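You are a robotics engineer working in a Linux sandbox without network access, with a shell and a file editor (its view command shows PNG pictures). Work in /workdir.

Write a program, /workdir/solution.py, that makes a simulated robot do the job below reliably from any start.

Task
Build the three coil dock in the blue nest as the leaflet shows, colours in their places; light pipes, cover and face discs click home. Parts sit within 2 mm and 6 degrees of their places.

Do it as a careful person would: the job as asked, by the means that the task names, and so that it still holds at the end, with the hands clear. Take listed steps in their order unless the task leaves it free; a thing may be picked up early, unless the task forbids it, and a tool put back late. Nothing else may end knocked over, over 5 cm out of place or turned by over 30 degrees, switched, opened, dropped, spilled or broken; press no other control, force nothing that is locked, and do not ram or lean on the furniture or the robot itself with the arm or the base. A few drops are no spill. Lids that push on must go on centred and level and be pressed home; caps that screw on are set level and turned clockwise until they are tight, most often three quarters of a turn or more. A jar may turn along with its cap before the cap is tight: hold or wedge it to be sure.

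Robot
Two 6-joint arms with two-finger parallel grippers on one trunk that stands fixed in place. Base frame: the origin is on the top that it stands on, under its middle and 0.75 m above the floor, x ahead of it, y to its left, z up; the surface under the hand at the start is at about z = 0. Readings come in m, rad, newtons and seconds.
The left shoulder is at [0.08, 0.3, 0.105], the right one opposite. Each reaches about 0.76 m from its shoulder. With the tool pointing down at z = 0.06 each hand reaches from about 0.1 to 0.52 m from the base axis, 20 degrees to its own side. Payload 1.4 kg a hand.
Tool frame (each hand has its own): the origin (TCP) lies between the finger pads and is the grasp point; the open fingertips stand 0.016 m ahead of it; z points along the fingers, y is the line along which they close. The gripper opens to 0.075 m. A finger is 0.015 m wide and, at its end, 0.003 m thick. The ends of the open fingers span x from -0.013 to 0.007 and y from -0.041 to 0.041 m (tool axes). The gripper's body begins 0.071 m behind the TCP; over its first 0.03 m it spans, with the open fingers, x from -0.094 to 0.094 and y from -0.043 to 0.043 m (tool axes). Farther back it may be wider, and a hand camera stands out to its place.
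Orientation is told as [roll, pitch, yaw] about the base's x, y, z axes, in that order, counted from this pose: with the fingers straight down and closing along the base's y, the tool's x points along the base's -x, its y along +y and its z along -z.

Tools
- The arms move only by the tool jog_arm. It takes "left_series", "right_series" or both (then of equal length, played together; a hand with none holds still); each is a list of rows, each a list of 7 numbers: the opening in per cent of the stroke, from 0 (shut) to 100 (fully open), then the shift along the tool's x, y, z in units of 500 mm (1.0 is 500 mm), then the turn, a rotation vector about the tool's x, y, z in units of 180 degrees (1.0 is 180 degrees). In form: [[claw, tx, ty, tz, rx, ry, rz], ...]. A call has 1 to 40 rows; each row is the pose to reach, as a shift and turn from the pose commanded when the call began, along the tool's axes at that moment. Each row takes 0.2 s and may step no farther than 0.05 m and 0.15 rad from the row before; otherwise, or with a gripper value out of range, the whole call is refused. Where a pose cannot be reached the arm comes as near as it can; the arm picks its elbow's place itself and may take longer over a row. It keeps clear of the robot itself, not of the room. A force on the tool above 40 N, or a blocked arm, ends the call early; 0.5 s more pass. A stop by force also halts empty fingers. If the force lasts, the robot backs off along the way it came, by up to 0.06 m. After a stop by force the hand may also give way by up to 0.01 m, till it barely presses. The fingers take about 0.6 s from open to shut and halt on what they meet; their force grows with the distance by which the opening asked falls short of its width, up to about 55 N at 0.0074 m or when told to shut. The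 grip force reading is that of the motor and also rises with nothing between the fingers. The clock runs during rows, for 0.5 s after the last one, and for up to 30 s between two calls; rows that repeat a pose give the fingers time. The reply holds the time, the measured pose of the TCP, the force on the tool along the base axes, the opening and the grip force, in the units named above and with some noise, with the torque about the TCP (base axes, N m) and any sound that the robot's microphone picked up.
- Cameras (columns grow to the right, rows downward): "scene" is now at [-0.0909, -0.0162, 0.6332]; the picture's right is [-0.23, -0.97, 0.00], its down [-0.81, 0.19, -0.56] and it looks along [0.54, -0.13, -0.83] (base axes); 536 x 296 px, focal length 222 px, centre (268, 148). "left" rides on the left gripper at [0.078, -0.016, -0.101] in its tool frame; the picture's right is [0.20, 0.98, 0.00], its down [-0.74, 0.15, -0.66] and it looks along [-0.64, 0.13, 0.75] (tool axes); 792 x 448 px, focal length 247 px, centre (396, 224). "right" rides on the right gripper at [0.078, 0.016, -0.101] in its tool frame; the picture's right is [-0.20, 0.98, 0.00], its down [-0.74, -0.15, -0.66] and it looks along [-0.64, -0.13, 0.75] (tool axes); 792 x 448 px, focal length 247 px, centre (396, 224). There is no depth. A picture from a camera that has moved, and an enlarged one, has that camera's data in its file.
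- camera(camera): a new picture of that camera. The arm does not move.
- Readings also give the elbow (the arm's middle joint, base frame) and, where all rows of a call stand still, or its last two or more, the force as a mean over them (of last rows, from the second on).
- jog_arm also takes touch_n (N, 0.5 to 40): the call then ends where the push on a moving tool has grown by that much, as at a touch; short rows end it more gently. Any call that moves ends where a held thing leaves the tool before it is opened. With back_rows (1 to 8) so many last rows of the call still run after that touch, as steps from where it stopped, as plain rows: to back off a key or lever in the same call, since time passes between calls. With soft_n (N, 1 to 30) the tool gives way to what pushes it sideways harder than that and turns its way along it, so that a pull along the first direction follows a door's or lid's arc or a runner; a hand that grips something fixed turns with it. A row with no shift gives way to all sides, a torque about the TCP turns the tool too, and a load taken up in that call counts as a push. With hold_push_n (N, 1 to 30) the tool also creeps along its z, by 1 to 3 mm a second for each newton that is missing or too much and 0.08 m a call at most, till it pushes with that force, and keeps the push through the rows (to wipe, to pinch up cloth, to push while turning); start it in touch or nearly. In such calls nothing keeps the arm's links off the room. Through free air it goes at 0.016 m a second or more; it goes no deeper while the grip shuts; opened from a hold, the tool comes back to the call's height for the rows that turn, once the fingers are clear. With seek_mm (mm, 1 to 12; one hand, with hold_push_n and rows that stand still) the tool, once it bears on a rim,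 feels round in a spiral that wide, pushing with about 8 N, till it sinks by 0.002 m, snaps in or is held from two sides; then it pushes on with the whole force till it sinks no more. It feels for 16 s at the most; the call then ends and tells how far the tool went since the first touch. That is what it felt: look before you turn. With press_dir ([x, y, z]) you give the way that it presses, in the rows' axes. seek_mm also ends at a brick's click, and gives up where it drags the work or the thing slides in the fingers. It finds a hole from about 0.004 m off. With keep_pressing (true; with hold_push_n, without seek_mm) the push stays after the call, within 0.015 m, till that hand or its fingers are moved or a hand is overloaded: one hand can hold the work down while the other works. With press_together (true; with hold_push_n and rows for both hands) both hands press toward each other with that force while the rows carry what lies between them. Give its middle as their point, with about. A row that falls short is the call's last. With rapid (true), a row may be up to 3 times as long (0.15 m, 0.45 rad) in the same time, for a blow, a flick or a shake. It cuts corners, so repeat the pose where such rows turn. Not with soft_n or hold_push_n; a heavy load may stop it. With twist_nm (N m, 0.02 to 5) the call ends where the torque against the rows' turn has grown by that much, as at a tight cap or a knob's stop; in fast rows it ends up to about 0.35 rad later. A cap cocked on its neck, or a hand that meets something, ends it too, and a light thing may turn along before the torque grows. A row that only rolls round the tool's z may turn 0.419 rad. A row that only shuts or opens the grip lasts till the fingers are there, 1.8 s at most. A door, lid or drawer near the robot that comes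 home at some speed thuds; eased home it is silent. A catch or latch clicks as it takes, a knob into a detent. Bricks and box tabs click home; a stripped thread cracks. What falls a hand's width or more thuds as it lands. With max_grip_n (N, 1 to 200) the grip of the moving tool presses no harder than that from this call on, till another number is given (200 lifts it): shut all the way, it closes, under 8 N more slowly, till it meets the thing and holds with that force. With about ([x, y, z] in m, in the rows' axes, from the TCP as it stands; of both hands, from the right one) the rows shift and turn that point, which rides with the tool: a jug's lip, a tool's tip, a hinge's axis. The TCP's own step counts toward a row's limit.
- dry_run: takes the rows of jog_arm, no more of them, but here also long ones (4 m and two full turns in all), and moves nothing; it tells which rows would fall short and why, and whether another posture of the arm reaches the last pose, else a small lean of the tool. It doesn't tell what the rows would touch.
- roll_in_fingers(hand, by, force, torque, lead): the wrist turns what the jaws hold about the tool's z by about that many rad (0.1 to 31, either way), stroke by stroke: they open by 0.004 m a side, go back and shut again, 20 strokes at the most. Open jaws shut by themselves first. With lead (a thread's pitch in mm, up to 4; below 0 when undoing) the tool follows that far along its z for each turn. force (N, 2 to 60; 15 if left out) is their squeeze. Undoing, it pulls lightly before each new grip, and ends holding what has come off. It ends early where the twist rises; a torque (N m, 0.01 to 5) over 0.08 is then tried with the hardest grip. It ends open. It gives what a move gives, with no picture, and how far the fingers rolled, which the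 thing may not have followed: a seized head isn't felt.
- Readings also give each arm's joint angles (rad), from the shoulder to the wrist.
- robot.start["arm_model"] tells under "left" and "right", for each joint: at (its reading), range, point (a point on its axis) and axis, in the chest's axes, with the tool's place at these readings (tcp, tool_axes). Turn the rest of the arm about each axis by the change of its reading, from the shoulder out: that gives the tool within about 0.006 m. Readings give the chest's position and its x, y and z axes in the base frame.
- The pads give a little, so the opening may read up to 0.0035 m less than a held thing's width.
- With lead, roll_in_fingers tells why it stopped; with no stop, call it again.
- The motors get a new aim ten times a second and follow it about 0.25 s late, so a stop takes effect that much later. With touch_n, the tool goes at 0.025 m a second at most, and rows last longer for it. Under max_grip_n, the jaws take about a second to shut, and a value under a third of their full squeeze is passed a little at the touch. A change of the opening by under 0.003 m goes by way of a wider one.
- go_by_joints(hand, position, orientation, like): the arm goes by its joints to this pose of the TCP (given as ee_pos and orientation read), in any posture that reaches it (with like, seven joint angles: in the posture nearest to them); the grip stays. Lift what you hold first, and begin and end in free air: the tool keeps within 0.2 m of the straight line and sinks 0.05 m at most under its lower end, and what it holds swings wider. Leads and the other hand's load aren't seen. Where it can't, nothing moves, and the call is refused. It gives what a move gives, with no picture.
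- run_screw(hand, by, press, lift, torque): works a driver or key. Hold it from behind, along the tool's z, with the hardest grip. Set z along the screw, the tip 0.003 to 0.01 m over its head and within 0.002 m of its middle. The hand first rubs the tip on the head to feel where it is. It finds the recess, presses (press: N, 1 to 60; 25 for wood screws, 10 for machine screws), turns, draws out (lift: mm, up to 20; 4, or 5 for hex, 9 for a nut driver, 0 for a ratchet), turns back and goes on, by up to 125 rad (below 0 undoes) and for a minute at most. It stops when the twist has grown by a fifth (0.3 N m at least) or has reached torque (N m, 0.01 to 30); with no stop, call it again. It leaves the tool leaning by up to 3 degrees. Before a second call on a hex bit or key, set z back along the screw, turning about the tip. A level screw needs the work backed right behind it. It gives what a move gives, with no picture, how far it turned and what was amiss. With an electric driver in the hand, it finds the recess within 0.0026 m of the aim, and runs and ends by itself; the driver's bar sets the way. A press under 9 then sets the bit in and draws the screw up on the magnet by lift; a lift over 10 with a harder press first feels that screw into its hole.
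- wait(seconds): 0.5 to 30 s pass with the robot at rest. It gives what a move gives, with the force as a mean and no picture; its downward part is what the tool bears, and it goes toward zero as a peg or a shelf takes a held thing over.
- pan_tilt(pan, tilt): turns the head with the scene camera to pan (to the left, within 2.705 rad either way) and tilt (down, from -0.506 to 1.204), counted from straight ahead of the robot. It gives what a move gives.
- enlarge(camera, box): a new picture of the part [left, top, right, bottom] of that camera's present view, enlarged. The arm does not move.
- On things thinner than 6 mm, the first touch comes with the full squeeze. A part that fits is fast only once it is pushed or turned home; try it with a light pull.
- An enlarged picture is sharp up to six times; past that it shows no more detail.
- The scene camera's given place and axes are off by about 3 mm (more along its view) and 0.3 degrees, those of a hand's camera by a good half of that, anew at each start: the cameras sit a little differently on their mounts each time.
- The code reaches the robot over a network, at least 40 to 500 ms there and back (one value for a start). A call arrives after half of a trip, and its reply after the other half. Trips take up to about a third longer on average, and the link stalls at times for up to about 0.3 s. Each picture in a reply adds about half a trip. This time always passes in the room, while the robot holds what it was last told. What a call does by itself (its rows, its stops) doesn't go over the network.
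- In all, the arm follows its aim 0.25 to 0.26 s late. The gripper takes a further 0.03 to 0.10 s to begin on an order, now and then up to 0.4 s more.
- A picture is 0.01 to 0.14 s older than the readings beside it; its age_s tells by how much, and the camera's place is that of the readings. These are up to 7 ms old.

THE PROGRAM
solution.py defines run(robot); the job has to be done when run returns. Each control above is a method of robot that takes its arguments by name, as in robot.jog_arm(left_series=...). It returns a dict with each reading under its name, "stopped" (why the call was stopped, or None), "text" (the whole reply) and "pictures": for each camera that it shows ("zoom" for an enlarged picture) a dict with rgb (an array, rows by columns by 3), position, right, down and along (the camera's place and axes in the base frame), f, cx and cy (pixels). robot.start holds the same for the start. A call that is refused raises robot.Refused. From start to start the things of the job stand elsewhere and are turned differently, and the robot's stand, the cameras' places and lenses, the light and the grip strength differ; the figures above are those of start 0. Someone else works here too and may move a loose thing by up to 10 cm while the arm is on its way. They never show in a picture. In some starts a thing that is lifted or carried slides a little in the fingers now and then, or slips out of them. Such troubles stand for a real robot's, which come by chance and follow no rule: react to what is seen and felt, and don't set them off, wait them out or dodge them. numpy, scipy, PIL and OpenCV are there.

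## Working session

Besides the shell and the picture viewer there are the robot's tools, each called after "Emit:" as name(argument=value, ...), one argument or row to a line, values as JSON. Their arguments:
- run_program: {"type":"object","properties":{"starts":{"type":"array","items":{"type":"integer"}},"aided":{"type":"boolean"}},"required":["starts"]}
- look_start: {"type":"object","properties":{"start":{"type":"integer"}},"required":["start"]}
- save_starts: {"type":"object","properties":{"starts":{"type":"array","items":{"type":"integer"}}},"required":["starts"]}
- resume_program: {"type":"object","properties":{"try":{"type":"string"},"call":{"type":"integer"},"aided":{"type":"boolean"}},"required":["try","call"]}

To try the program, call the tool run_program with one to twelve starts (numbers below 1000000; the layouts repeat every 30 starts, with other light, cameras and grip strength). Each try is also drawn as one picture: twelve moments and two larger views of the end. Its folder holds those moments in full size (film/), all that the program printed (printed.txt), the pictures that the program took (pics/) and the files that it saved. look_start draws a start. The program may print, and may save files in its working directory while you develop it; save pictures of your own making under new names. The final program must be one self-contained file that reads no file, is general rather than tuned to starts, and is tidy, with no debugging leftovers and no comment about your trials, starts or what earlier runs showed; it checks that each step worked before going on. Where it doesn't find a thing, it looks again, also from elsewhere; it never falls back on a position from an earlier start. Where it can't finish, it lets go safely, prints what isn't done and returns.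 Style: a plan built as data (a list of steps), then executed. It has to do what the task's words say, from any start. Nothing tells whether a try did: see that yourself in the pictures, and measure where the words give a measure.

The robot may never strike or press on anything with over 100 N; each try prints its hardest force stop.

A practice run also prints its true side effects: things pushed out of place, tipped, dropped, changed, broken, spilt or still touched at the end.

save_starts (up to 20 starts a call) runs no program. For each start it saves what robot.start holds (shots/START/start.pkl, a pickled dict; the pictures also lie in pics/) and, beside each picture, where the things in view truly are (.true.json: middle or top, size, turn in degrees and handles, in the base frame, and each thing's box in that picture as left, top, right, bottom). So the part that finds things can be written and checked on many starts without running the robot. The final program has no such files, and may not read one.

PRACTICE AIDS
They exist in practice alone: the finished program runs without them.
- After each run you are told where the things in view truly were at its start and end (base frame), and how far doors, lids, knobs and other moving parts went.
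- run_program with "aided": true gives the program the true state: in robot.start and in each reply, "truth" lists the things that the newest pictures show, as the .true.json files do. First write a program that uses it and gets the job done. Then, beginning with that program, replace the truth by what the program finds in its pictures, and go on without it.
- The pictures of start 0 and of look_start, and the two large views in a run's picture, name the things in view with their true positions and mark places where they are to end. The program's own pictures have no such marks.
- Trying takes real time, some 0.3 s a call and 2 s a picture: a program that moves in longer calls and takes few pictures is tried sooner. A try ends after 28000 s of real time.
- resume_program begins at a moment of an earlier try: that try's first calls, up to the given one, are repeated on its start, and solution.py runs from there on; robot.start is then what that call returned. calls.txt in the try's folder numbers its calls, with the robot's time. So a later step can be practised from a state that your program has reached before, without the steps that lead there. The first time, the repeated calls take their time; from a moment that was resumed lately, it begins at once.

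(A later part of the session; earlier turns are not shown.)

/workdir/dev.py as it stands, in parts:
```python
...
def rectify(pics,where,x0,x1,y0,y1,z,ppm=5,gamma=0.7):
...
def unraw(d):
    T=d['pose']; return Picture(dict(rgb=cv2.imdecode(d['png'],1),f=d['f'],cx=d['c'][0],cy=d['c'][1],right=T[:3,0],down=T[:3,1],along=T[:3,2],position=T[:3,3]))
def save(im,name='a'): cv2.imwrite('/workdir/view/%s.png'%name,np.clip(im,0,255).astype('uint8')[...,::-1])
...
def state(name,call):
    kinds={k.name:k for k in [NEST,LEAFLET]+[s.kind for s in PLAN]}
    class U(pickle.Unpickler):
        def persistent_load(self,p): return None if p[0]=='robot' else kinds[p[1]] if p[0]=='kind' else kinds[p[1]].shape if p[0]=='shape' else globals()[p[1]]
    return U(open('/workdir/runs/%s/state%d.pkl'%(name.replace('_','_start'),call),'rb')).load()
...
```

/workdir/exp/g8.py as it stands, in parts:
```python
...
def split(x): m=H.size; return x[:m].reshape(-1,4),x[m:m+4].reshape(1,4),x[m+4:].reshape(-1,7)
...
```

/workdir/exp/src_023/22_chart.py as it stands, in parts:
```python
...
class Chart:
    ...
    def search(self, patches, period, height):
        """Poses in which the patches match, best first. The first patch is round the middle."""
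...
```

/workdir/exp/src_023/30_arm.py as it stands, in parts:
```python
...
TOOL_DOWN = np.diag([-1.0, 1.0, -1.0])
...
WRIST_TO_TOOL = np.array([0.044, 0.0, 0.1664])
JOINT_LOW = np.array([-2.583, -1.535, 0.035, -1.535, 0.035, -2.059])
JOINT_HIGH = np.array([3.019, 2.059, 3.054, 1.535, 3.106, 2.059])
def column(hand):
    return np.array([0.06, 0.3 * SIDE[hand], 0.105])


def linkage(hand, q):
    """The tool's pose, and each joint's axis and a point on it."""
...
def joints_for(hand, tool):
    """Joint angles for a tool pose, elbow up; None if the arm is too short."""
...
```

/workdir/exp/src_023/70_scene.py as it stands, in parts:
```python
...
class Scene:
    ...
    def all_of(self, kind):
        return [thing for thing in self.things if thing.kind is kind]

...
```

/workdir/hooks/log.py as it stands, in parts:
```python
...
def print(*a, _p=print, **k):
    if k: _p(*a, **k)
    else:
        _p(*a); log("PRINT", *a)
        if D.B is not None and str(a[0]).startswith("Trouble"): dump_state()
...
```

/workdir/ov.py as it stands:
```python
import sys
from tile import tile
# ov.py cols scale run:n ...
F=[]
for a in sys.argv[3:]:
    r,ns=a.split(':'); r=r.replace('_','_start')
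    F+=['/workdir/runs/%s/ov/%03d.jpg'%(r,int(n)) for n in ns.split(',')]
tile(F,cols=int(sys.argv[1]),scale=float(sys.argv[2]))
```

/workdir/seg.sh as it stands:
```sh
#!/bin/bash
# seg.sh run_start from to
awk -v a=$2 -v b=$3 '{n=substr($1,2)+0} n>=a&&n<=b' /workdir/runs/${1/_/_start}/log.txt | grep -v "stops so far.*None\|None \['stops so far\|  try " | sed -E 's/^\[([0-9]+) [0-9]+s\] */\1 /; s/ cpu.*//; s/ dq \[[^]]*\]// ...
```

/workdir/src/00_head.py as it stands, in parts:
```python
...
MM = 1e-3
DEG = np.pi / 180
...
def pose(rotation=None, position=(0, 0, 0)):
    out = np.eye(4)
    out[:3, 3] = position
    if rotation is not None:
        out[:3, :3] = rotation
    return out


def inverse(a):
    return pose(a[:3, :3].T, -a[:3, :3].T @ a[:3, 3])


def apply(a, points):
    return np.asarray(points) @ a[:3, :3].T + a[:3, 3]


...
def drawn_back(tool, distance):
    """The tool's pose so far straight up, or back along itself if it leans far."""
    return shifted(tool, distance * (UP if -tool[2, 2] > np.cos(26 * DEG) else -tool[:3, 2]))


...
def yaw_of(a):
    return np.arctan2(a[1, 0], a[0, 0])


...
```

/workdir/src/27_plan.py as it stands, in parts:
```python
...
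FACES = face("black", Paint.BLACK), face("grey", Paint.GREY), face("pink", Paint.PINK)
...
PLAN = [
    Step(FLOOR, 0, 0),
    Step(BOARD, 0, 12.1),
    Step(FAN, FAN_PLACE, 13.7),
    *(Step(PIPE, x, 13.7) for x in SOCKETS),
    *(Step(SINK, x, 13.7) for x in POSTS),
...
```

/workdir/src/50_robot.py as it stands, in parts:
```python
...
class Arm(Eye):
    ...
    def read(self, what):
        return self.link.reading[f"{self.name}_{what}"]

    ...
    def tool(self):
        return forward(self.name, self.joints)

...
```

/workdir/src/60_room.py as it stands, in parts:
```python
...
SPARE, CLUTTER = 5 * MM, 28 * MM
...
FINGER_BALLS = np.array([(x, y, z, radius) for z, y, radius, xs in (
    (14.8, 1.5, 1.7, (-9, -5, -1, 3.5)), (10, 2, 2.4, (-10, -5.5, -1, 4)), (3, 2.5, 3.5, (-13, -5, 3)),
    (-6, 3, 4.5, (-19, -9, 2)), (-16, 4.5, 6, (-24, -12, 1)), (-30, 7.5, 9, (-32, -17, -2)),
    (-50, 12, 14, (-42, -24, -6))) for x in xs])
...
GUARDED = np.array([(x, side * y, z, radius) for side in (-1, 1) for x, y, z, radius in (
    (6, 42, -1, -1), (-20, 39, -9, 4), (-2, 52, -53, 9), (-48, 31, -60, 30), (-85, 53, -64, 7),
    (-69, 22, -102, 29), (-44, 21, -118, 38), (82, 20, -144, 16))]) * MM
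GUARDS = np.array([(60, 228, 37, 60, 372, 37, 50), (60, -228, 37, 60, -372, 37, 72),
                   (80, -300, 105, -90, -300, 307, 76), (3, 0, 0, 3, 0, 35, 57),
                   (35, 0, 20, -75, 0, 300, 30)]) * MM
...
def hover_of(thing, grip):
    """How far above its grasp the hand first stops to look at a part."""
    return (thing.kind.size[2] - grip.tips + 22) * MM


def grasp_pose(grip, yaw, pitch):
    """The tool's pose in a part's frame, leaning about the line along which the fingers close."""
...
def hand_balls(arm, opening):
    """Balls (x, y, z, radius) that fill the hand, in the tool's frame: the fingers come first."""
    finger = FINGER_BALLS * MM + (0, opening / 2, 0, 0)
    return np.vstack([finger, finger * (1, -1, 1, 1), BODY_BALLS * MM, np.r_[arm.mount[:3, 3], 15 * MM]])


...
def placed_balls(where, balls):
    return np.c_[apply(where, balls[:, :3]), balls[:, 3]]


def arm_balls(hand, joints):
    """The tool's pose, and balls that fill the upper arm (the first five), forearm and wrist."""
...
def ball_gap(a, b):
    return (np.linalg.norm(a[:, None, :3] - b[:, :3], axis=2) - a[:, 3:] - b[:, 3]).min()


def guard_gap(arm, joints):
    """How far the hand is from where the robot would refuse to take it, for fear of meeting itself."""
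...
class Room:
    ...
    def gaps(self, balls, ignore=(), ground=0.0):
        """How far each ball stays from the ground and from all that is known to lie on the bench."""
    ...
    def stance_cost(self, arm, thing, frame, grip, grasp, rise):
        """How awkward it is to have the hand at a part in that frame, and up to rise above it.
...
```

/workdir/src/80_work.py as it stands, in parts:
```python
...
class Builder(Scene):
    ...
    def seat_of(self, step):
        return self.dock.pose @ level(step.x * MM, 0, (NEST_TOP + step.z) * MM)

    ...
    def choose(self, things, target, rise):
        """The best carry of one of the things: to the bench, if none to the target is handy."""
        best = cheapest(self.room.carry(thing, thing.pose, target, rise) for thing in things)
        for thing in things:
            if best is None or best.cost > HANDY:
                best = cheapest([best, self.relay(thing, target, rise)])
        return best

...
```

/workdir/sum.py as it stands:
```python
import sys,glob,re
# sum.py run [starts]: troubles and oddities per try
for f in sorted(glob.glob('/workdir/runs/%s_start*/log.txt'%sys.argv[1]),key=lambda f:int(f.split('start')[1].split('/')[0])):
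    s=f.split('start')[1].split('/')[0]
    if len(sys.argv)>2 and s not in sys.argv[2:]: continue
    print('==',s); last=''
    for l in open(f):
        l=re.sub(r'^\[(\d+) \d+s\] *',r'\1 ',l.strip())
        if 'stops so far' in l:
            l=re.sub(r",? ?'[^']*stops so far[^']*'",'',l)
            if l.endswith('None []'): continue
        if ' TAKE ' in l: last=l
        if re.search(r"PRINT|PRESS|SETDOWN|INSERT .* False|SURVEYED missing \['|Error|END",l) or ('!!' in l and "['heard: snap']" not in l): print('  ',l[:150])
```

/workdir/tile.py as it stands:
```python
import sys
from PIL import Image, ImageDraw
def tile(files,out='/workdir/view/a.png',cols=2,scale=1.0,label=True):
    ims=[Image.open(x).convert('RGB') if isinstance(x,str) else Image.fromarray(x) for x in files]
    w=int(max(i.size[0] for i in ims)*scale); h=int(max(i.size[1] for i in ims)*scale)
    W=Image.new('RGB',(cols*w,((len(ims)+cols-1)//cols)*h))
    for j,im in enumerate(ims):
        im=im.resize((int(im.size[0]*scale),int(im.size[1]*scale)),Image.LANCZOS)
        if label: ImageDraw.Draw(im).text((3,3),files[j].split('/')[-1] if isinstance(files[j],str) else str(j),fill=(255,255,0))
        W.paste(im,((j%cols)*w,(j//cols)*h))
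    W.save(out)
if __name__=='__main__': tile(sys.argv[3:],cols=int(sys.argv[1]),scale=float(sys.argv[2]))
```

```bash
cd /workdir && sed -n 1,80p runs/026_start123/log.txt | grep -v "see#" | cut -c1-230 | tail -42; cat > /tmp/q1.py <<'E'
exec(open('/workdir/dev.py').read())
ims=[]
for n in (1,2,21):
    S=pickle.load(open('/workdir/runs/026_start123/scan%d.pkl'%n,'rb')); pics=[unraw(p) for p in S['pics']]
    ims.append(rectify(pics,inverse(S['camera']),100,330,-130,250,8,ppm=2))
save(np.hstack(ims))
E
python /tmp/q1.py
```

```text
[23 47s]   try scene cover [0.53 0.51] yaw -103 0.96
[23 48s]   try scene cover [0.51 0.43] yaw 77 0.73
[23 54s]   try scene fan [ 0.42 -0.34] yaw 56 0.95
[23 54s]   try scene light pipe [ 0.41 -0.07] yaw 0 0.91
[23 55s]   try scene light pipe [0.41 0.15] yaw 0 0.90
[23 56s]   try scene light pipe [0.42 0.32] yaw 0 0.89
[23 56s]   try scene light pipe [ 0.06 -0.11] yaw 0 0.66
[23 57s]   try scene light pipe [ 0.33 -0.08] yaw 0 0.89
[23 58s]   try scene light pipe [ 0.48 -0.36] yaw 0 0.82
[23 59s]   try scene light pipe [0.41 0.11] yaw 0 0.82
[23 59s]   try scene light pipe [0.17 0.16] yaw 0 0.55
[23 61s]   try scene heat sink [ 0.48 -0.37] yaw 0 0.95
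[23 62s]   try scene heat sink [ 0.07 -0.11] yaw 0 0.95
[23 63s]   try scene heat sink [0.42 0.1 ] yaw 0 0.95
[23 64s]   try scene heat sink [0.36 0.36] yaw 0 0.58
[23 65s]   try scene heat sink [0.22 0.36] yaw 0 0.57
[23 66s]   try scene heat sink [0.27 0.36] yaw 0 0.57
[23 67s]   try scene heat sink [0.25 0.36] yaw 0 0.61
[23 68s]   try scene heat sink [0.35 0.52] yaw 0 0.61
[23 69s]   try scene ferrite [ 0.23 -0.26] yaw 0 0.96
[23 70s]   try scene ferrite [ 0.24 -0.19] yaw 0 0.96
[23 70s]   try scene ferrite [ 0.24 -0.11] yaw 0 0.96
[23 72s]   try scene blue coil [ 0.32 -0.19] yaw 0 0.95
[23 74s]   try scene yellow coil [ 0.32 -0.26] yaw 0 0.95
[23 75s]   try scene red coil [ 0.32 -0.11] yaw 0 0.94
[23 77s]   try scene black face disc [ 0.11 -0.18] yaw 0 0.93
[23 79s]   try scene black face disc [0.03 0.01] yaw 0 0.59
[23 80s]   try scene grey face disc [ 0.32 -0.24] yaw 0 0.69
[23 82s]   try scene grey face disc [ 0.32 -0.15] yaw 0 0.74
[23 83s]   try scene pink face disc [ 0.43 -0.14] yaw 0 0.94
[37 117s] SCAN 2 scene 12
[39 137s]   move right n=46  at [259.2  67.8 136.6] err [-1.5  1.2  2.3] dq [ 4 -3 -5  2 -1  2] F [0. 0. 0.] w 75.0
[41 144s]   move right n=19  at [ 301.8 -158.3  151.1] err [-1.9 -0.3 -1. ] dq [-1 -4 10 -2 -5  6] F [-1. -1. -1.] w 75.0
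[47 151s] SCAN 3 right 6
[48 156s]   move right n=11  at [ 302.2 -236.1  151.5] err [ 0.4 -0.7 -0.6] dq [-2 -1  3 -4  1 -4] F [ 2. -0.  1.] w 75.0
[54 162s] SCAN 4 right 6
[56 174s]   move right n=40  at [ 133.3 -375.   146. ] err [-1.3  0.3 -0.1] dq [-8  3 -1  5 -2 -7] F [1. 0. 1.] w 75.0
[61 181s] SCAN 5 right 5
[62 189s]   move right n=34  at [ 291.6 -254.2  535.6] err [-2.3  2.4  0.4] dq [22 -3 -3  7 16  0] F [-0. -0. -1.] w 75.0
[63 195s]   move left n=39  at [284.7 132.2 153.9] err [0.5 0.1 1. ] dq [ 3 -2 -2  0  5 -8] F [1. 1. 0.] w 74.9
[65 203s]   move left n=31  at [215.3 318.5 120.2] err [ 0.2  0.9 -0.1] dq [-3  0  0 -1  2  0] F [ 0. -0.  0.] w 74.9
[69 208s] SCAN 6 left 4
```

View /workdir/view/a.png

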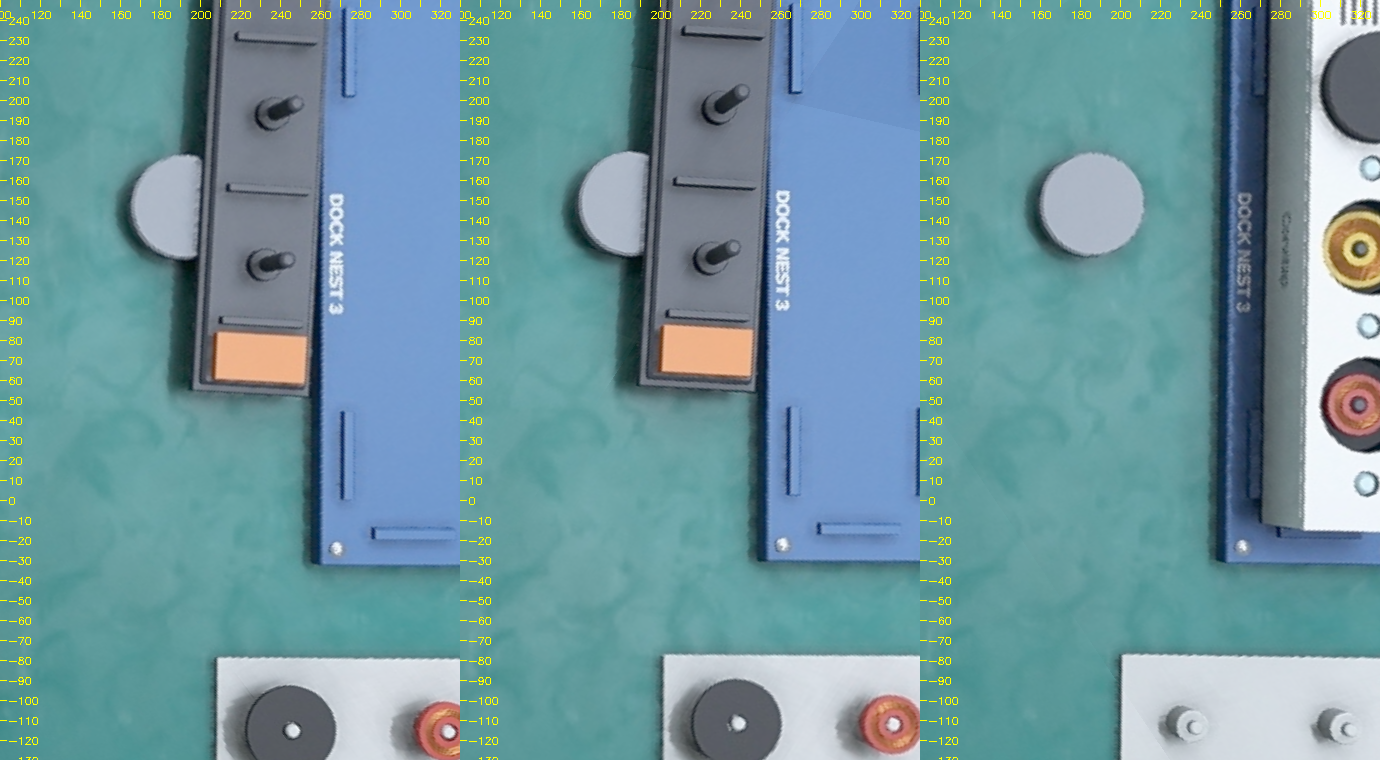

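```bash
cd /workdir && cat > /tmp/q2.py <<'E'
exec(open('/workdir/dev.py').read())
B=state('026_1003',926); R=B.room
th=B.all_of(FACES[2])[0]; print(th.pose[:3,3]); grip=th.kind.grips[0]
for arm in B.arms:
    out=[]
    for pitch in np.radians(np.arange(-70,75,5)):
        for yaw in np.radians(np.arange(0,360,5)):
            g=grasp_pose(grip,yaw,pitch); tool=th.pose@g; q=joints_for(arm.name,tool)
            if q is None: continue
            m=q-arm.errors[0]; sl=np.minimum(m-JOINT_LOW,JOINT_HIGH-m)
            wr=np.linalg.norm(apply(tool,-WRIST_TO_TOOL)[:2]-column(arm.name)[:2])
            fingers,body=np.split(hand_balls(arm,grip.width*MM+2*SPARE),[2*len(FINGER_BALLS)])
            fg=R.gaps(placed_balls(tool,fingers),[th]).min()
            _,links=arm_balls(arm.name,q); balls=placed_balls(tool,body)
            gg=guard_gap(arm,q); sg=ball_gap(balls,links[:5]); bg=R.gaps(np.vstack([balls,links[3:]]),[th]).min()
            score=min(sl.min()*100,(wr-.05)*1000,fg*1000,gg*1000,sg*1000,bg*1000)
            out.append((score,pitch/DEG,yaw_of(tool@pose(TOOL_DOWN))/DEG,sl.min(),sl.argmin(),wr*1000,fg*1000,gg*1000,sg*1000,bg*1000))
    print(arm.name,'score pitch yaw slack j wrist finger guard self body'); print(np.array(sorted(out,reverse=True)[:8]).round(2))
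E
python /tmp/q2.py; grep -n "has moved\|not where it was" runs/02[0356]*/log.txt | cut -c1-140
```

```text
[ 0.062 -0.196  0.003]
left score pitch yaw slack j wrist finger guard self body
[[ -16.14   60.   -109.04    0.92    2.    374.99    2.34  -16.14  225.94  -13.22]
 [ -17.06   60.   -114.07    0.96    2.    380.91    2.35  -17.06  226.27  -13.35]
 [ -17.83   55.   -109.22    1.01    2.    385.4     2.39  -17.83  226.55   -0.97]
 [ -18.53   60.   -104.01    0.89    2.    370.24    2.33  -18.53  225.6   -13.09]
 [ -18.82   55.   -114.24    1.04    2.    390.66    2.4   -18.82  226.4    -1.1 ]
 [ -19.26   60.   -119.11    0.92    4.    387.9     2.36  -19.26  226.49  -13.47]
 [ -19.63   50.   -109.36    1.11    2.    396.81    2.43  -19.63  225.51   11.23]
 [ -20.28   55.   -104.2     0.98    2.    381.19    2.38  -20.28  226.58   -0.84]]
right score pitch yaw slack j wrist finger guard self body
[[  2.44 -40.    80.45   0.28   3.   246.74   2.44   2.45  20.66   7.5 ]
 [  2.42 -35.    85.37   0.32   3.   236.79   2.42   3.84  12.89   7.04]
 [  2.39 -30.    90.29   0.36   3.   225.47   2.39   5.24   5.47   4.23]
 [  2.39 -30.    85.29   0.36   3.   225.41   2.39   3.06   7.6   10.84]
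 [  2.06 -50.    75.66   0.2    3.   263.16   2.42   2.06  34.36   2.63]
 [  1.5  -35.    80.37   0.32   3.   236.27   2.43   1.5   14.98  10.24]
 [  1.07 -45.    75.54   0.24   3.   255.03   2.44   1.07  28.33   9.38]
 [  0.66 -30.    80.29   0.36   3.   224.92   2.39   0.66  10.01  13.59]]
runs/020_start101/log.txt:618:[473 1136s] PRINT Trouble: the cover is not where it was seen.
runs/020_start91/log.txt:668:[509 1183s] PRINT Trouble: the cover is not where it was seen.
runs/020_start91/log.txt:767:[601 1503s] PRINT Trouble: the cover is not where it was seen.
runs/020_start97/log.txt:74:[35 150s] PRINT Trouble: the floor is not where it was seen.
runs/023_start105/log.txt:132:[95 328s] PRINT Trouble: the board is not where it was seen.
runs/023_start116/log.txt:187:[132 425s] PRINT Trouble: the light pipe is not where it was seen.
runs/023_start130/log.txt:470:[368 1148s] PRINT Trouble: the ferrite is not where it was seen.
runs/025_start116/log.txt:279:[201 555s] PRINT Trouble: the heat sink is not where it was seen.
runs/025_start116/log.txt:498:[386 1132s] PRINT Trouble: the ferrite is not where it was seen.
runs/026_start1003/log.txt:272:[242 629s] PRINT Trouble: the light pipe is not where it was seen.
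runs/026_start1003/log.txt:308:[293 721s] PRINT Trouble: the light pipe is not where it was seen.
runs/026_start1003/log.txt:411:[398 967s] PRINT Trouble: the light pipe is not where it was seen.
runs/026_start1003/log.txt:445:[453 1094s] PRINT Trouble: the light pipe is not where it was seen.
runs/026_start1003/log.txt:1022:[917 2696s] PRINT Trouble: the pink face disc is not where it was seen.
```

```bash
cd /workdir && cat > /tmp/q3.py <<'E'
exec(open('/workdir/dev.py').read())
B=state('026_1003',926); R=B.room; R.spurned.clear()
th=B.all_of(FACES[2])[0]; grip=th.kind.grips[0]; arm=B.arms[1]
print('hover',hover_of(th,grip))
for pitch in np.radians([-22,-30,-38,-45,-50,-55]):
    for yaw in np.radians(np.arange(0,360,5)):
        g=grasp_pose(grip,yaw,pitch); tool=th.pose@g; y=yaw_of(tool@pose(TOOL_DOWN))/DEG
        if not 65<y<110: continue
        c=R.stance_cost(arm,th,th.pose,grip,g,hover_of(th,grip)); row=[]
        for h in (0,.009,.028):
            t=drawn_back(tool,h); q=joints_for(arm.name,t)
            fingers,body=np.split(hand_balls(arm,grip.width*MM+2*SPARE),[2*len(FINGER_BALLS)])
            _,links=arm_balls(arm.name,q); balls=placed_balls(t,body)
            row+=[guard_gap(arm,q)*1000,ball_gap(balls,links[:5])*1000,R.gaps(np.vstack([balls,links[3:]]),[th]).min()*1000]
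        if min(row)>-4: print('%.0f %.0f (%.0f) cost %.1f'%(pitch/DEG,y,yaw/DEG,c),np.round(row,1))
step=PLAN[-1]; target=B.seat_of(step); t=time.time(); c=B.choose([th],target,0.02); print(c and (c.cost,c.arm.name),time.time()-t)
E
python /tmp/q3.py
```

```text
hover 0.028300000000000002
-30 75 (75) cost inf [-1.8 12.7 18.   0.5 15.4 15.2  9.7 23.9 27.3]
-30 80 (80) cost 1.9 [ 0.7 10.  13.6  2.9 12.9 11.   8.9 21.8 25.1]
-30 85 (85) cost 1.6 [ 3.1  7.6 10.8  5.2 10.6 11.1  8.8 19.9 11.6]
-30 90 (90) cost inf [ 5.2  5.5  4.2  7.4  8.6  2.1 11.5 18.1 -1.5]
-38 70 (70) cost inf [-2.8 22.4 20.4  0.5 26.4 17.9  9.3 35.8 13.6]
-38 75 (75) cost inf [-0.3 20.3 13.8  2.8 24.5 10.5  2.5 33.9  9.8]
-38 80 (80) cost inf [ 2.  18.3  8.5  5.1 22.6  4.5 -1.6 32.2  9.9]
-38 85 (85) cost inf [ 1.8 16.4  5.1  0.6 20.9  0.4 -2.4 30.7 10.1]
-45 66 (65) cost inf [-3.8 31.4 12.8  0.3 36.1 19.1 12.5 37.8 22.6]
-45 71 (70) cost inf [-1.3 29.9 12.9  2.7 34.8 15.8  6.8 36.2 11.5]
-45 76 (75) cost inf [ 1.1 28.3  9.4  5.  33.5  7.7 -0.8 34.7  1.3]
-50 66 (65) cost inf [-2.7 36.8  2.4  1.9 37.2  8.2 14.8 38.6 20.3]
-50 71 (70) cost inf [-0.3 35.7  2.5  4.2 35.6  8.3  6.3 37.3 10.5]
-50 76 (75) cost inf [ 2.1 34.4  2.6  3.  34.1  6.4 -1.5 36.  -0.2]
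None 12.695645570755005
```

```bash
cd /workdir && python sum.py 026 129 109 | cut -c1-220; n=$(grep -n "robot's body" runs/026_start129/log.txt | head -1 | cut -d: -f1); sed -n "$((n-8)),$((n+12))p" runs/026_start129/log.txt | cut -c1-260; grep "INSERT small fan\|INSERT fan" runs/026*/log.txt | cut -d' ' -f3- 
```

```text
== 109
   179 SETDOWN
   286 !! jog_arm None ['heard: pop']
   289 PRESS light pipe 113 0
   362 PRINT Trouble: the fingers did not close on the ferrite.
   474 SETDOWN
   597 PRINT The dock is built.
   597 END cpu 103
== 129
   142 INSERT fan False  clicks 0/0 r(-0.2 0.1 0.2) t(-1.8 -0.1 2.6)
   206 !! jog_arm None ["left hand out of reach, approached as far as the arm can: row 3 (row 3: the arm would meet the robot's body; short by 0.006 m an
   208 !! jog_arm None ["left hand out of reach, approached as far as the arm can: row 1 (row 1: the arm would meet the robot's body; short by 0.005 m an
   210 !! jog_arm None ["left hand out of reach, approached as far as the arm can: row 1 (row 1: the arm would meet the robot's body; short by 0.007 m an
   211 !! jog_arm None ["left hand out of reach, approached as far as the arm can: row 1 (row 1: the arm would meet the robot's body; short by 0.007 m an
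   212 !! jog_arm None ["left hand out of reach, approached as far as the arm can: row 1 (row 1: the arm would meet the robot's body; short by 0.007 m an
   212 PRINT Trouble: the fingers do not get down beside the light pipe.
   218 !! jog_arm None ["left hand out of reach, approached as far as the arm can: row 3 (row 3: the arm would meet the robot's body; short by 0.005 m an
   220 !! jog_arm None ["left hand out of reach, approached as far as the arm can: row 1 (row 1: the arm would meet the robot's body; short by 0.005 m an
   222 !! jog_arm None ["left hand out of reach, approached as far as the arm can: row 1 (row 1: the arm would meet the robot's body; short by 0.007 m an
   223 !! jog_arm None ["left hand out of reach, approached as far as the arm can: row 1 (row 1: the arm would meet the robot's body; short by 0.007 m an
   224 !! jog_arm None ["left hand out of reach, approached as far as the arm can: row 1 (row 1: the arm would meet the robot's body; short by 0.007 m an
   224 PRINT Trouble: the fingers do not get down beside the light pipe.
   237 SETDOWN
   579 SETDOWN
   633 PRINT The dock is built.
   633 END cpu 125
[199 542s]   grip left 18.0 -> 17.7 N 0.1
[200 544s]   move left n=10  at [289.5 197.7  78.4] err [ 0.5 -0.3 -0. ] dq [ 0  1 -1 -1 -1 -1] F [-0.  0. -1.] w 17.7
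[201 546s]   see#111 left nest  OK 0.87 n=740 r(-0.0 -0.0 -0.0) t(0.3 -0.6 0.3) cpu 0.1
[202 548s]   see#112 left light pipe  OK 0.89 n=78 r(0.4 -0.3 -0.0) t(-0.2 -1.0 1.6) cpu 0.2
[202 548s] CHECK light pipe r(0.2 -0.1 0.0) t(0.0 -0.2 0.1)
[202 557s] TAKE light pipe [0.123, 0.339, 0.0] tilt 0 to [0.294, 0.123, 0.023] left grip 2 cost 7.4 pitch -8 yaw 0 -> -44
[204 569s]   move left n=40  at [119.3 343.5  63.5] err [-1.8 -0.1  0.5] dq [-7 -3  2  6  2 -8] F [1. 1. 0.] w 39.7
[205 570s]   see#113 left light pipe  OK 0.84 0.83 n=104 r(0.1 0.7 0.0) t(-2.8 -1.3 1.3) cpu 0.4
[206 572s]   !! jog_arm None ["left hand out of reach, approached as far as the arm can: row 3 (row 3: the arm would meet the robot's body; short by 0.006 m and 0.0 rad)"]
[206 572s]   move left n=6  at [119.8 343.5  57.2] err [-1.2  0.2 11.2] dq [ -8 -25 -31  55   0  -9] F [0. 0. 0.] w 22.1
[207 573s]   see#114 left light pipe  OK 0.82 n=102 r(0.4 0.2 0.0) t(-0.6 0.4 0.9) cpu 0.2
[208 574s]   !! jog_arm None ["left hand out of reach, approached as far as the arm can: row 1 (row 1: the arm would meet the robot's body; short by 0.005 m and 0.0 rad)"]
[208 574s]   move left n=9  at [120.2 343.4  56.8] err [-0.8  0.1 25.8] dq [ -7 -51 -74 127  -2 -10] F [-1.  0.  0.] w 19.4
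[209 575s]   see#115 left light pipe  OK 0.81 n=94 r(0.2 0.1 0.0) t(-0.5 0.4 1.3) cpu 0.0
[210 576s]   !! jog_arm None ["left hand out of reach, approached as far as the arm can: row 1 (row 1: the arm would meet the robot's body; short by 0.007 m and 0.0 rad)"]
[210 576s]   move left n=6  at [120.2 343.3  56.7] err [-0.7 -0.  25.7] dq [ -7 -50 -74 127  -2 -10] F [-0.  0.  0.] w 19.4
[211 577s]   !! jog_arm None ["left hand out of reach, approached as far as the arm can: row 1 (row 1: the arm would meet the robot's body; short by 0.007 m and 0.0 rad)"]
[211 577s]   move left n=6  at [120.3 343.3  56.8] err [-0.6 -0.  25.8] dq [ -7 -50 -74 127  -3 -10] F [-1.  0. -0.] w 19.4
[212 577s]   !! jog_arm None ["left hand out of reach, approached as far as the arm can: row 1 (row 1: the arm would meet the robot's body; short by 0.007 m and 0.0 rad)"]
[212 577s]   move left n=6  at [120.3 343.3  56.8] err [-0.6 -0.  25.8] dq [ -7 -50 -74 127  -3 -10] F [ 0. -0. -0.] w 19.4
[212 577s] PRINT Trouble: the fingers do not get down beside the light pipe.
INSERT fan True  clicks 0/0 r(-0.3 -0.1 0.1) t(0.1 0.2 1.3)
INSERT fan True  clicks 0/0 r(-0.0 -0.0 -0.0) t(0.1 -0.3 0.5)
INSERT fan True  clicks 0/0 r(-0.2 -0.0 0.0) t(0.4 0.5 0.3)
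INSERT fan True  clicks 0/0 r(-0.0 -0.1 -0.1) t(-0.6 0.3 0.5)
INSERT fan True  clicks 0/0 r(-0.3 0.2 0.0) t(-0.3 -0.1 0.4)
INSERT fan True  clicks 0/0 r(-0.1 -0.2 0.1) t(0.5 -1.2 0.4)
INSERT fan True  clicks 0/0 r(0.0 -0.2 -0.0) t(0.3 0.1 -0.1)
INSERT fan True  clicks 0/0 r(-0.0 -0.2 0.1) t(-0.1 -0.5 0.8)
INSERT fan False  clicks 0/0 r(-0.2 0.1 0.2) t(-1.8 -0.1 2.6)
INSERT fan True [1.  0.1] clicks 0/0 r(-0.1 0.4 0.1) t(0.4 -0.0 0.5)
INSERT fan True  clicks 0/0 r(-0.2 -0.0 -0.0) t(-1.0 0.1 0.6)
```

```bash
cd /workdir && cat > /tmp/q4.py <<'E'
exec(open('/workdir/dev.py').read())
for c in (212,224):
    B=state('026_129',c); arm=B.arms[0]
    tool,_,points=linkage(arm.name,arm.motors); print(arm.motors, tool, points)
    rods=np.vstack([GUARDS,np.r_[points[1],points[2],54*MM]])
    P=apply(tool,GUARDED[:,:3]); offsets,spans=P[:,None]-rods[:,:3],rods[:,3:6]-rods[:,:3]
    shares=((offsets*spans).sum(2)/(spans**2).sum(1)).clip(0,1)
    G=(np.linalg.norm(offsets-shares[...,None]*spans,axis=2)-rods[:,6]-GUARDED[:,3:])*1000
    print(np.c_[GUARDED*1000,P*1000,G[:,[0,5]]].round(0))
E
python /tmp/q4.py; ls exp/g*; ls runs | grep -v "start1[0-9][0-9]\|start9" | tr '\n' ' '
```

```text
[-0.687 -0.251  2.405  1.313  1.365 -0.682] [[-0.992 -0.06  -0.113  0.128]
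 [-0.016  0.934 -0.357  0.347]
 [ 0.127 -0.352 -0.927  0.057]
 [ 0.     0.     0.     1.   ]] [[0.06  0.3   0.105]
 [0.075 0.313 0.105]
 [0.025 0.271 0.361]
 [0.208 0.422 0.276]
 [0.19  0.407 0.206]
 [0.19  0.407 0.206]]
[[   6.  -42.   -1.   -1.  124.  308.   73.   25.    5.]
 [ -20.  -39.   -9.    4.  151.  314.   77.   45.   23.]
 [  -2.  -52.  -53.    9.  139.  317.  124.   59.    3.]
 [ -48.  -31.  -60.   30.  184.  340.  117.   68.   29.]
 [ -85.  -53.  -64.    7.  222.  321.  124.  127.   87.]
 [ -69.  -22. -102.   29.  209.  364.  151.  108.   67.]
 [ -44.  -21. -118.   38.  186.  370.  168.   94.   44.]
 [  82.  -20. -144.   16.   64.  378.  208.  105.   11.]
 [   6.   42.   -1.   -1.  119.  386.   44.   12.   52.]
 [ -20.   39.   -9.    4.  146.  387.   49.   34.   59.]
 [  -2.   52.  -53.    9.  133.  414.   88.   39.   55.]
 [ -48.   31.  -60.   30.  180.  398.   96.   56.   51.]
 [ -85.   53.  -64.    7.  216.  420.   87.  114.  117.]
 [ -69.   22. -102.   29.  206.  405.  135.  100.   80.]
 [ -44.   21. -118.   38.  183.  409.  153.   86.   60.]
 [  82.   20. -144.   16.   61.  415.  194.   97.   46.]]
[-0.681 -0.244  2.404  1.31   1.368 -0.671] [[-0.991 -0.065 -0.118  0.128]
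 [-0.019  0.934 -0.356  0.347]
 [ 0.134 -0.35  -0.927  0.056]
 [ 0.     0.     0.     1.   ]] [[0.06  0.3   0.105]
 [0.076 0.313 0.105]
 [0.026 0.273 0.361]
 [0.21  0.422 0.275]
 [0.192 0.407 0.205]
 [0.192 0.407 0.205]]
[[   6.  -42.   -1.   -1.  125.  308.   73.   26.    6.]
 [ -20.  -39.   -9.    4.  152.  314.   76.   46.   24.]
 [  -2.  -52.  -53.    9.  140.  317.  124.   59.    4.]
 [ -48.  -31.  -60.   30.  185.  340.  117.   68.   29.]
 [ -85.  -53.  -64.    7.  224.  322.  123.  128.   88.]
 [ -69.  -22. -102.   29.  210.  364.  150.  109.   67.]
 [ -44.  -21. -118.   38.  187.  370.  167.   94.   45.]
 [  82.  -20. -144.   16.   65.  378.  208.  105.   11.]
 [   6.   42.   -1.   -1.  120.  386.   44.   13.   53.]
 [ -20.   39.   -9.    4.  147.  387.   49.   35.   59.]
 [  -2.   52.  -53.    9.  133.  414.   87.   39.   55.]
 [ -48.   31.  -60.   30.  181.  398.   95.   57.   52.]
 [ -85.   53.  -64.    7.  217.  421.   86.  114.  118.]
 [ -69.   22. -102.   29.  207.  405.  134.  101.   81.]
 [ -44.   21. -118.   38.  185.  409.  153.   86.   61.]
 [  82.   20. -144.   16.   63.  415.  194.   97.   45.]]
exp/g1.py
exp/g10.py
exp/g2.py
exp/g3.py
exp/g4.py
exp/g5.py
exp/g6.py
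exp/g7.py
exp/g8.py
exp/g9.py
exp/guard.pkl
exp/guard2.pkl
002_start1 004_start0 005_start10 006_start10 007_start10 008_start20 009_start2 009_start20 009_start27 010_start2 010_start20 011_start14 011_start20 011_start25 012_start30 012_start31 012_start32 012_start33 012_start34 012_start35 012_start36 012_start37 012_start38 012_start39 012_start40 012_start41 013_start50 013_start60 013_start62 013_start67 021_start0 022_start0 022_start1 022_start2 
```

```bash
cd /workdir && cat exp/g10.py | cut -c1-200 | head -40; cat /tmp/p1.py | cut -c1-250
```

```text
import pickle,numpy as np,time,sys
from scipy.optimize import least_squares
np.set_printoptions(precision=1,suppress=True,linewidth=200)
exec(''.join(open('/workdir/src/%s.py'%f).read() for f in('00_head','30_arm')))
Bd,LB,Fr,LF=pickle.load(open('/workdir/exp/guard2.pkl','rb'))
T=np.r_[Bd,Fr]; L=np.r_[LB,LF]; nb=len(Bd)
def seg(p,a,b):
    d=b-a; s=np.clip(((p-a)*d).sum(-1)/((d*d).sum(-1)+1e-9),0,1); return np.linalg.norm(p-a-s[...,None]*d,axis=-1)
H0=np.array([(5,41,-2,2),(-18,38,-10,8),(0,53,-53,8),(-49,34,-59,27),(-84,53,-59,8),(-56,18,-82,37),(-44,20,-166,37)],float)
x0=np.r_[H0.ravel(),86,19,-115,12, 74,38,45, 50,0, 50,35, 0,0,30,60, 0,-20,30, 40,40]
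def gaps(x,idx):
    H=x[:28].reshape(-1,4); hb=np.r_[H,H*[1,-1,1,1],x[None,28:32]]; bl,bz,br,sr,sz,ur,u0,fx,f0,f1,fr,m0,m1,mr,wr,ar=x[32:]
    p=np.einsum('nij,kj->nki',T[idx,:3,:3],hb[:,:3])+T[idx,None,:3,3]*1e3; r=hb[:,3]
    sh,el,w4,w5=(L[idx,k,None,:3,3]*1e3 for k in (2,3,4,5)); V=np.array
    lp=np.concatenate([w4,(w4+el)/2,(3*w4+el)/4,w5],1); lr=V([ar,ar,ar,wr])
    G=[seg(p,V([60,-300-bl,bz]),V([60,-300+bl,bz]))-br-r,seg(p,V([60,300-bl,bz]),V([60,300+bl,bz]))-br-r,np.linalg.norm(p-sh-[0,0,sz],axis=-1)-sr-r,seg(p,sh+u0/264*(el-sh),el)-ur-r,
       seg(p,V([m0,0,0]),V([m1,0,300]))-mr-r,seg(p,V([fx,0,f0]),V([fx,0,f1]))-fr-r,seg(lp,V([m0,0,0]),V([2*m1-m0,0,600]))-mr-lr]
    G=np.stack([g.min(1) for g in G],1); return G.min(1),G.argmin(1)
x=x0.copy()
for rep in range(3):
    g=gaps(x,np.arange(len(T)))[0]; idx=np.nonzero((np.arange(len(T))<nb)|(g<3))[0]
    def res(x): g=gaps(x,idx)[0]; return np.r_[np.where(idx<nb,g,np.minimum(g+3,0)),.1*(x-x0)]
    x=least_squares(res,x,loss='soft_l1',f_scale=2,max_nfev=25).x
print(x[:32].reshape(-1,4)); print(dict(zip('bl,bz,br,sr,sz,ur,u0,fx,f0,f1,fr,m0,m1,mr,wr,ar'.split(','),x[32:].round(1).tolist())))
g,c=gaps(x,np.arange(nb)); print(np.percentile(g,[1,5,25,50,75,95,99,100]))
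for cc in range(7):
    if (c==cc).any(): print(cc,(c==cc).sum(),np.percentile(g[c==cc],[1,5,50,95,100]))
exec(open('/workdir/dev.py').read())
import json
class R:
    class Refused(Exception): pass
def layout(n):
    T={}
    for f in glob.glob('/workdir/shots/%d/pics/*.true.json'%n):
        j=json.load(open(f)); 
        for t in (j['things'] if isinstance(j,dict) else j): T[(t['name'],*np.round(t['centre'][:2],2))]=t
    return list(T.values())
def build(n,seed=None):
    R.start=pickle.load(open('/workdir/shots/%d/start.pkl'%n,'rb')); B=Builder(R); L=layout(n); T=truth_things(L)
    if not any(k is NEST for k,_,_ in T): return None,L
    for k,w,_ in T: B.things.append(Thing(k,w))
    N=B.dock.pose[:3,3]; B.things.append(Thing(LEAFLET,level(N[0]+.22,N[1]+.02))); B.dock.shape=nest_shape()
    B.room.fence(np.array([-.06,N[1]-.6]),np.array([N[0]+.435,N[1]+.6]))
    X,Y=np.meshgrid(Chart.XS,Chart.YS,indexing='ij'); B.bare=(abs(Y-N[1])<.6)&~((abs(X-N[0]+.025)<.068)&(abs(Y-N[1]+.305)<.108))&~((abs(X-N[0])<.05)&(abs(Y-N[1]-.305)<.14))
    if seed is not None:
        rng=np.random.default_rng(seed)
        for a in B.arms: a.errors[0]+=JOINT_ERROR*rng.standard_normal(6)
    return B,L
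if __name__=='__main__':
  for n in map(int,sys.argv[1:]):
    B,L=build(n)
    if B is None: print(n,'no nest',len(L)); continue
    out=[]; t0=time.process_time()
    for step in PLAN:
        things=B.all_of(step.kind); target=above(B.seat_of(step),step.kind.drop*MM)
        if things:
            c=B.choose(things,target,B.clearance(step)+14*MM)
            th=c.thing if c else things[-1]
            if c is None or c.cost>(4 if B.on_dock(c.target) else 7): out.append('%s(%.2f,%.2f):'%(step.kind.name,*th.pose[:2,3])+('NONE' if c is None else '%s%.1f/g%d/%d'%('' if B.on_dock(c.target) else 'R',c.cost,step.kind.grips.index(c.grip),round
            B.things.remove(th)
        else: out.append('-'+step.kind.name[:5])
        B.dock.shape.add(step.kind.shape,step.x,NEST_TOP+step.z)
    print(n,'%.0fs'%(time.process_time()-t0),*out,flush=True)
```

```bash
cd /workdir && cat > /tmp/q5.py <<'E'
exec(open('/workdir/dev.py').read())
Bd,LB,Fr,LF=pickle.load(open('/workdir/exp/guard2.pkl','rb'))
def seg(p,a,b):
    d=b-a; s=np.clip(((p-a)*d).sum(-1)/((d*d).sum(-1)+1e-9),0,1); return np.linalg.norm(p-a-s[...,None]*d,axis=-1)
def gaps(T,L,H):
    p=np.einsum('nij,kj->nki',T[:,:3,:3],H[:,:3])+T[:,None,:3,3]; r=H[:,3]
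    sh,el=(L[:,k,None,:3,3] for k in (2,3))
    G=[seg(p,g[:3],g[3:6])-g[6]-r for g in GUARDS[:1]]+[seg(p,g[:3]*(1,-1,1),g[3:6]*(1,-1,1))-g[6]-r for g in GUARDS[:1]]+[seg(p,sh,el)-.054-r]
    return np.min([g.min(1) for g in G],0)*1000
for extra in ([],[(2,47,-27,4)],[(2,46,-27,3)]):
    H=np.vstack([GUARDED]+[np.array([(x,s*y,z,r)])*MM for x,y,z,r in extra for s in (-1,1)])
    b,f=gaps(Bd,LB,H),gaps(Fr,LF,H)
    print(extra,'boundary',np.percentile(b[b<15],[1,5,25,50,75,95]).round(1),'free refused',(f<0).sum(),(f<-3).sum(),len(f))
E
python /tmp/q5.py
```

```text
[] boundary [-32.1 -18.6  -3.6  -1.7   0.4   3.4] free refused 689 431 14000
[(2, 47, -27, 4)] boundary [-32.1 -18.6  -4.1  -2.3   0.    3.3] free refused 718 460 14000
[(2, 46, -27, 3)] boundary [-32.1 -18.6  -3.7  -2.    0.1   3.3] free refused 705 442 14000
```

```bash
cd /workdir && ./seg.sh 026_109 350 378 170; grep -h -B1 "grip .* 0.0 ->" runs/02[56]*/log.txt | grep -A1 " move" | grep -v "^--" | paste - - | python3 -c "
import sys,re,numpy as np
E={}
for l in sys.stdin:
    m=re.search(r'err \[(.*?)\].*-> (\S+)',l); e=np.array(m[1].split(),float); E.setdefault(round(float(m[2])/3)*3,[]).append(e[2])
for k in sorted(E): print(k,len(E[k]),np.percentile(E[k],[0,10,50,90,100]).round(1))
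"
```

```text
350 see#200 left ferrite OK 0.92 n=56 r(1.0 -0.5 -0.0) t(-0.4 -0.1 0.1)
350 CHECK ferrite r(0.8 -0.4 0.0) t(-0.2 -0.0 0.3)
351 move left n=3 at [296.6 237.3 71.5] err [ 1.5 -0.5 0.7] F [ 1. -1. -0.] w 51.4
351 TAKE ferrite [0.246, -0.148, 0.013] tilt 1 to [0.298, 0.162, 0.033] left grip 0 cost 0.7 pitch -8 yaw 47 -> -58
353 move left n=53 at [ 244.4 -149.6 52.8] err [-0.8 -0.5 -1.7] F [ 0. -2. 0.] w 73.7
354 see#201 left ferrite OK 0.92 n=66 r(-0.6 -0.3 -0.1) t(-2.7 -1.3 7.8)
355 move left n=4 at [ 241.5 -147.7 39.7] err [-1.4 0.3 -2. ] F [ 0. 0. -0.] w 55.7
356 see#202 left ferrite OK 0.91 n=65 r(-0.1 -0.1 -0.0) t(-0.4 -0.1 1.1)
357 move left n=4 at [ 243.5 -147.6 29.5] err [ 0.8 0.2 -1.6] F [-0. -1. 2.] w 58.3
358 see#203 left ferrite OK 0.92 n=66 r(-0.0 -0.2 -0.0) t(-0.2 -0.8 0.7)
359 move left n=2 at [ 241.8 -148. 28.9] err [-1. -0.1 -2. ] F [ 0. -0. -1.] w 53.9
360 move left n=2 at [ 243.2 -147.7 32.3] err [0.4 0.2 1.3] F [ 1. -2. -0.] w 53.9
361 grip left 0.0 -> 0.8 N 0.0
362 grip left 54.0 -> 53.1 N 0.1
362 PRINT Trouble: the fingers did not close on the ferrite.
364 move left n=10 at [ 224.2 -128. 68.7] err [-0.1 -1.7 0.7] F [-1. 0. -1.] w 53.5
364 TAKE ferrite [0.243, -0.147, 0.017] tilt 1 to [0.298, 0.162, 0.033] left grip 0 cost 0.7 pitch -8 yaw 47 -> -58
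365 move left n=7 at [ 242.1 -148.5 58.2] err [-0.7 -0.5 -0.8] F [ 2. -4. -0.] w 73.7
366 see#204 left ferrite OK 0.92 n=66 r(-0.1 -0.1 0.0) t(0.5 -0.4 1.5)
367 move left n=6 at [ 244.2 -148.3 43.6] err [ 1.1 -0.4 1.2] F [-1. 3. 0.] w 58.8
368 see#205 left ferrite OK 0.92 n=66 r(-0.0 0.0 -0.0) t(-0.6 0.3 -0.6)
369 move left n=5 at [ 240.8 -147.3 29.1] err [-2.1 0.5 -2.3] F [ 1. -1. -0.] w 54.4
370 see#206 left ferrite OK 0.93 n=65 r(-0.2 -0.2 -0.0) t(-0.0 -0.8 1.2)
371 move left n=2 at [ 243.2 -148.5 32. ] err [ 0.4 -0.6 0.5] F [ 0. -2. 0.] w 54.4
372 grip left 0.0 -> 41.0 N 16.1
373 move left n=9 at [ 243.6 -148.9 62.4] err [-0. -0.3 0.6] F [ 0. -2. -1.] w 41.0
374 see#207 left ferrite HELD OK 0.96 n=52 r(-0.2 -0.2 -0.1) t(-0.9 -0.7 0.6)
376 move left n=41 at [296.9 161.8 71.9] err [-1.2 -0.2 0.4] F [-2. 1. 0.] w 41.0
377 see#208 left nest OK 0.82 n=390 r(-0.0 0.3 0.0) t(0.1 -1.5 0.2)
377 see#209 left ferrite HELD OK 0.93 n=52 r(-0.1 -0.2 -0.0) t(-0.1 -0.1 0.3)
378 move left n=5 at [297.7 161.6 63. ] err [-0.3 -0.4 1.6] F [ 0. -0. 1.] w 41.0
0 2 [1.3 1.4 1.6 1.8 1.8]
6 15 [-1.  -0.7  0.2  0.5  1.6]
9 39 [-1.8 -0.5  0.4  1.1  1.5]
15 1 [0.1 0.1 0.1 0.1 0.1]
24 18 [-1.4 -1.2  0.   0.8  1.1]
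27 26 [-0.7 -0.4  0.2  0.9  2.3]
33 39 [-2.2 -0.6  0.   0.8  1.4]
36 8 [-1.1 -1.   0.   0.7  0.8]
39 2 [-0.6 -0.6 -0.4 -0.3 -0.3]
42 45 [-3.1 -1.   0.2  0.7  1.5]
48 9 [-0.5 -0.3  0.   0.7  0.9]
51 33 [-1.4 -1.  -0.2  0.6  1.1]
57 14 [-1.2 -0.9  0.1  0.7  1.2]
```

```bash
cd /workdir && python ov.py 2 0.8 026_109:203,206; grep -h -B3 -A3 "grip .* 0.0 -> 0\.[0-9]" runs/025*/log.txt | cut -c1-170
```

```text
[114 327s]   move right n=2  at [ 166.4 -265.    27.6] err [ 2.2 -0.7  1.6] dq [-2 -3 -5  5 11  0] F [ 1.  6. 12.] w 35.6
[115 328s]   move right n=2  at [ 165.7 -266.2   27.3] err [ 1.4 -1.9  1.2] dq [ 7 -4  4  1 20  4] F [ 2.  5. 14.] w 35.6
[116 330s]   move right n=2  at [ 166.5 -264.2   27.9] err [2.2 0.2 1.8] dq [ 1 -2 -7  7  9  0] F [0. 4. 8.] w 35.6
[117 333s]   grip right 0.0 -> 0.7 N 16.4
[118 334s]   grip right 36.0 -> 35.1 N 0.1
[118 334s] PRINT Trouble: the fingers did not close on the fan.
[120 339s]   move right n=10  at [ 172.6 -246.3   53.7] err [ 0.3 -0.3  0.5] dq [-2  2 -2  3  1  0] F [ 0. -1.  0.] w 35.5
```

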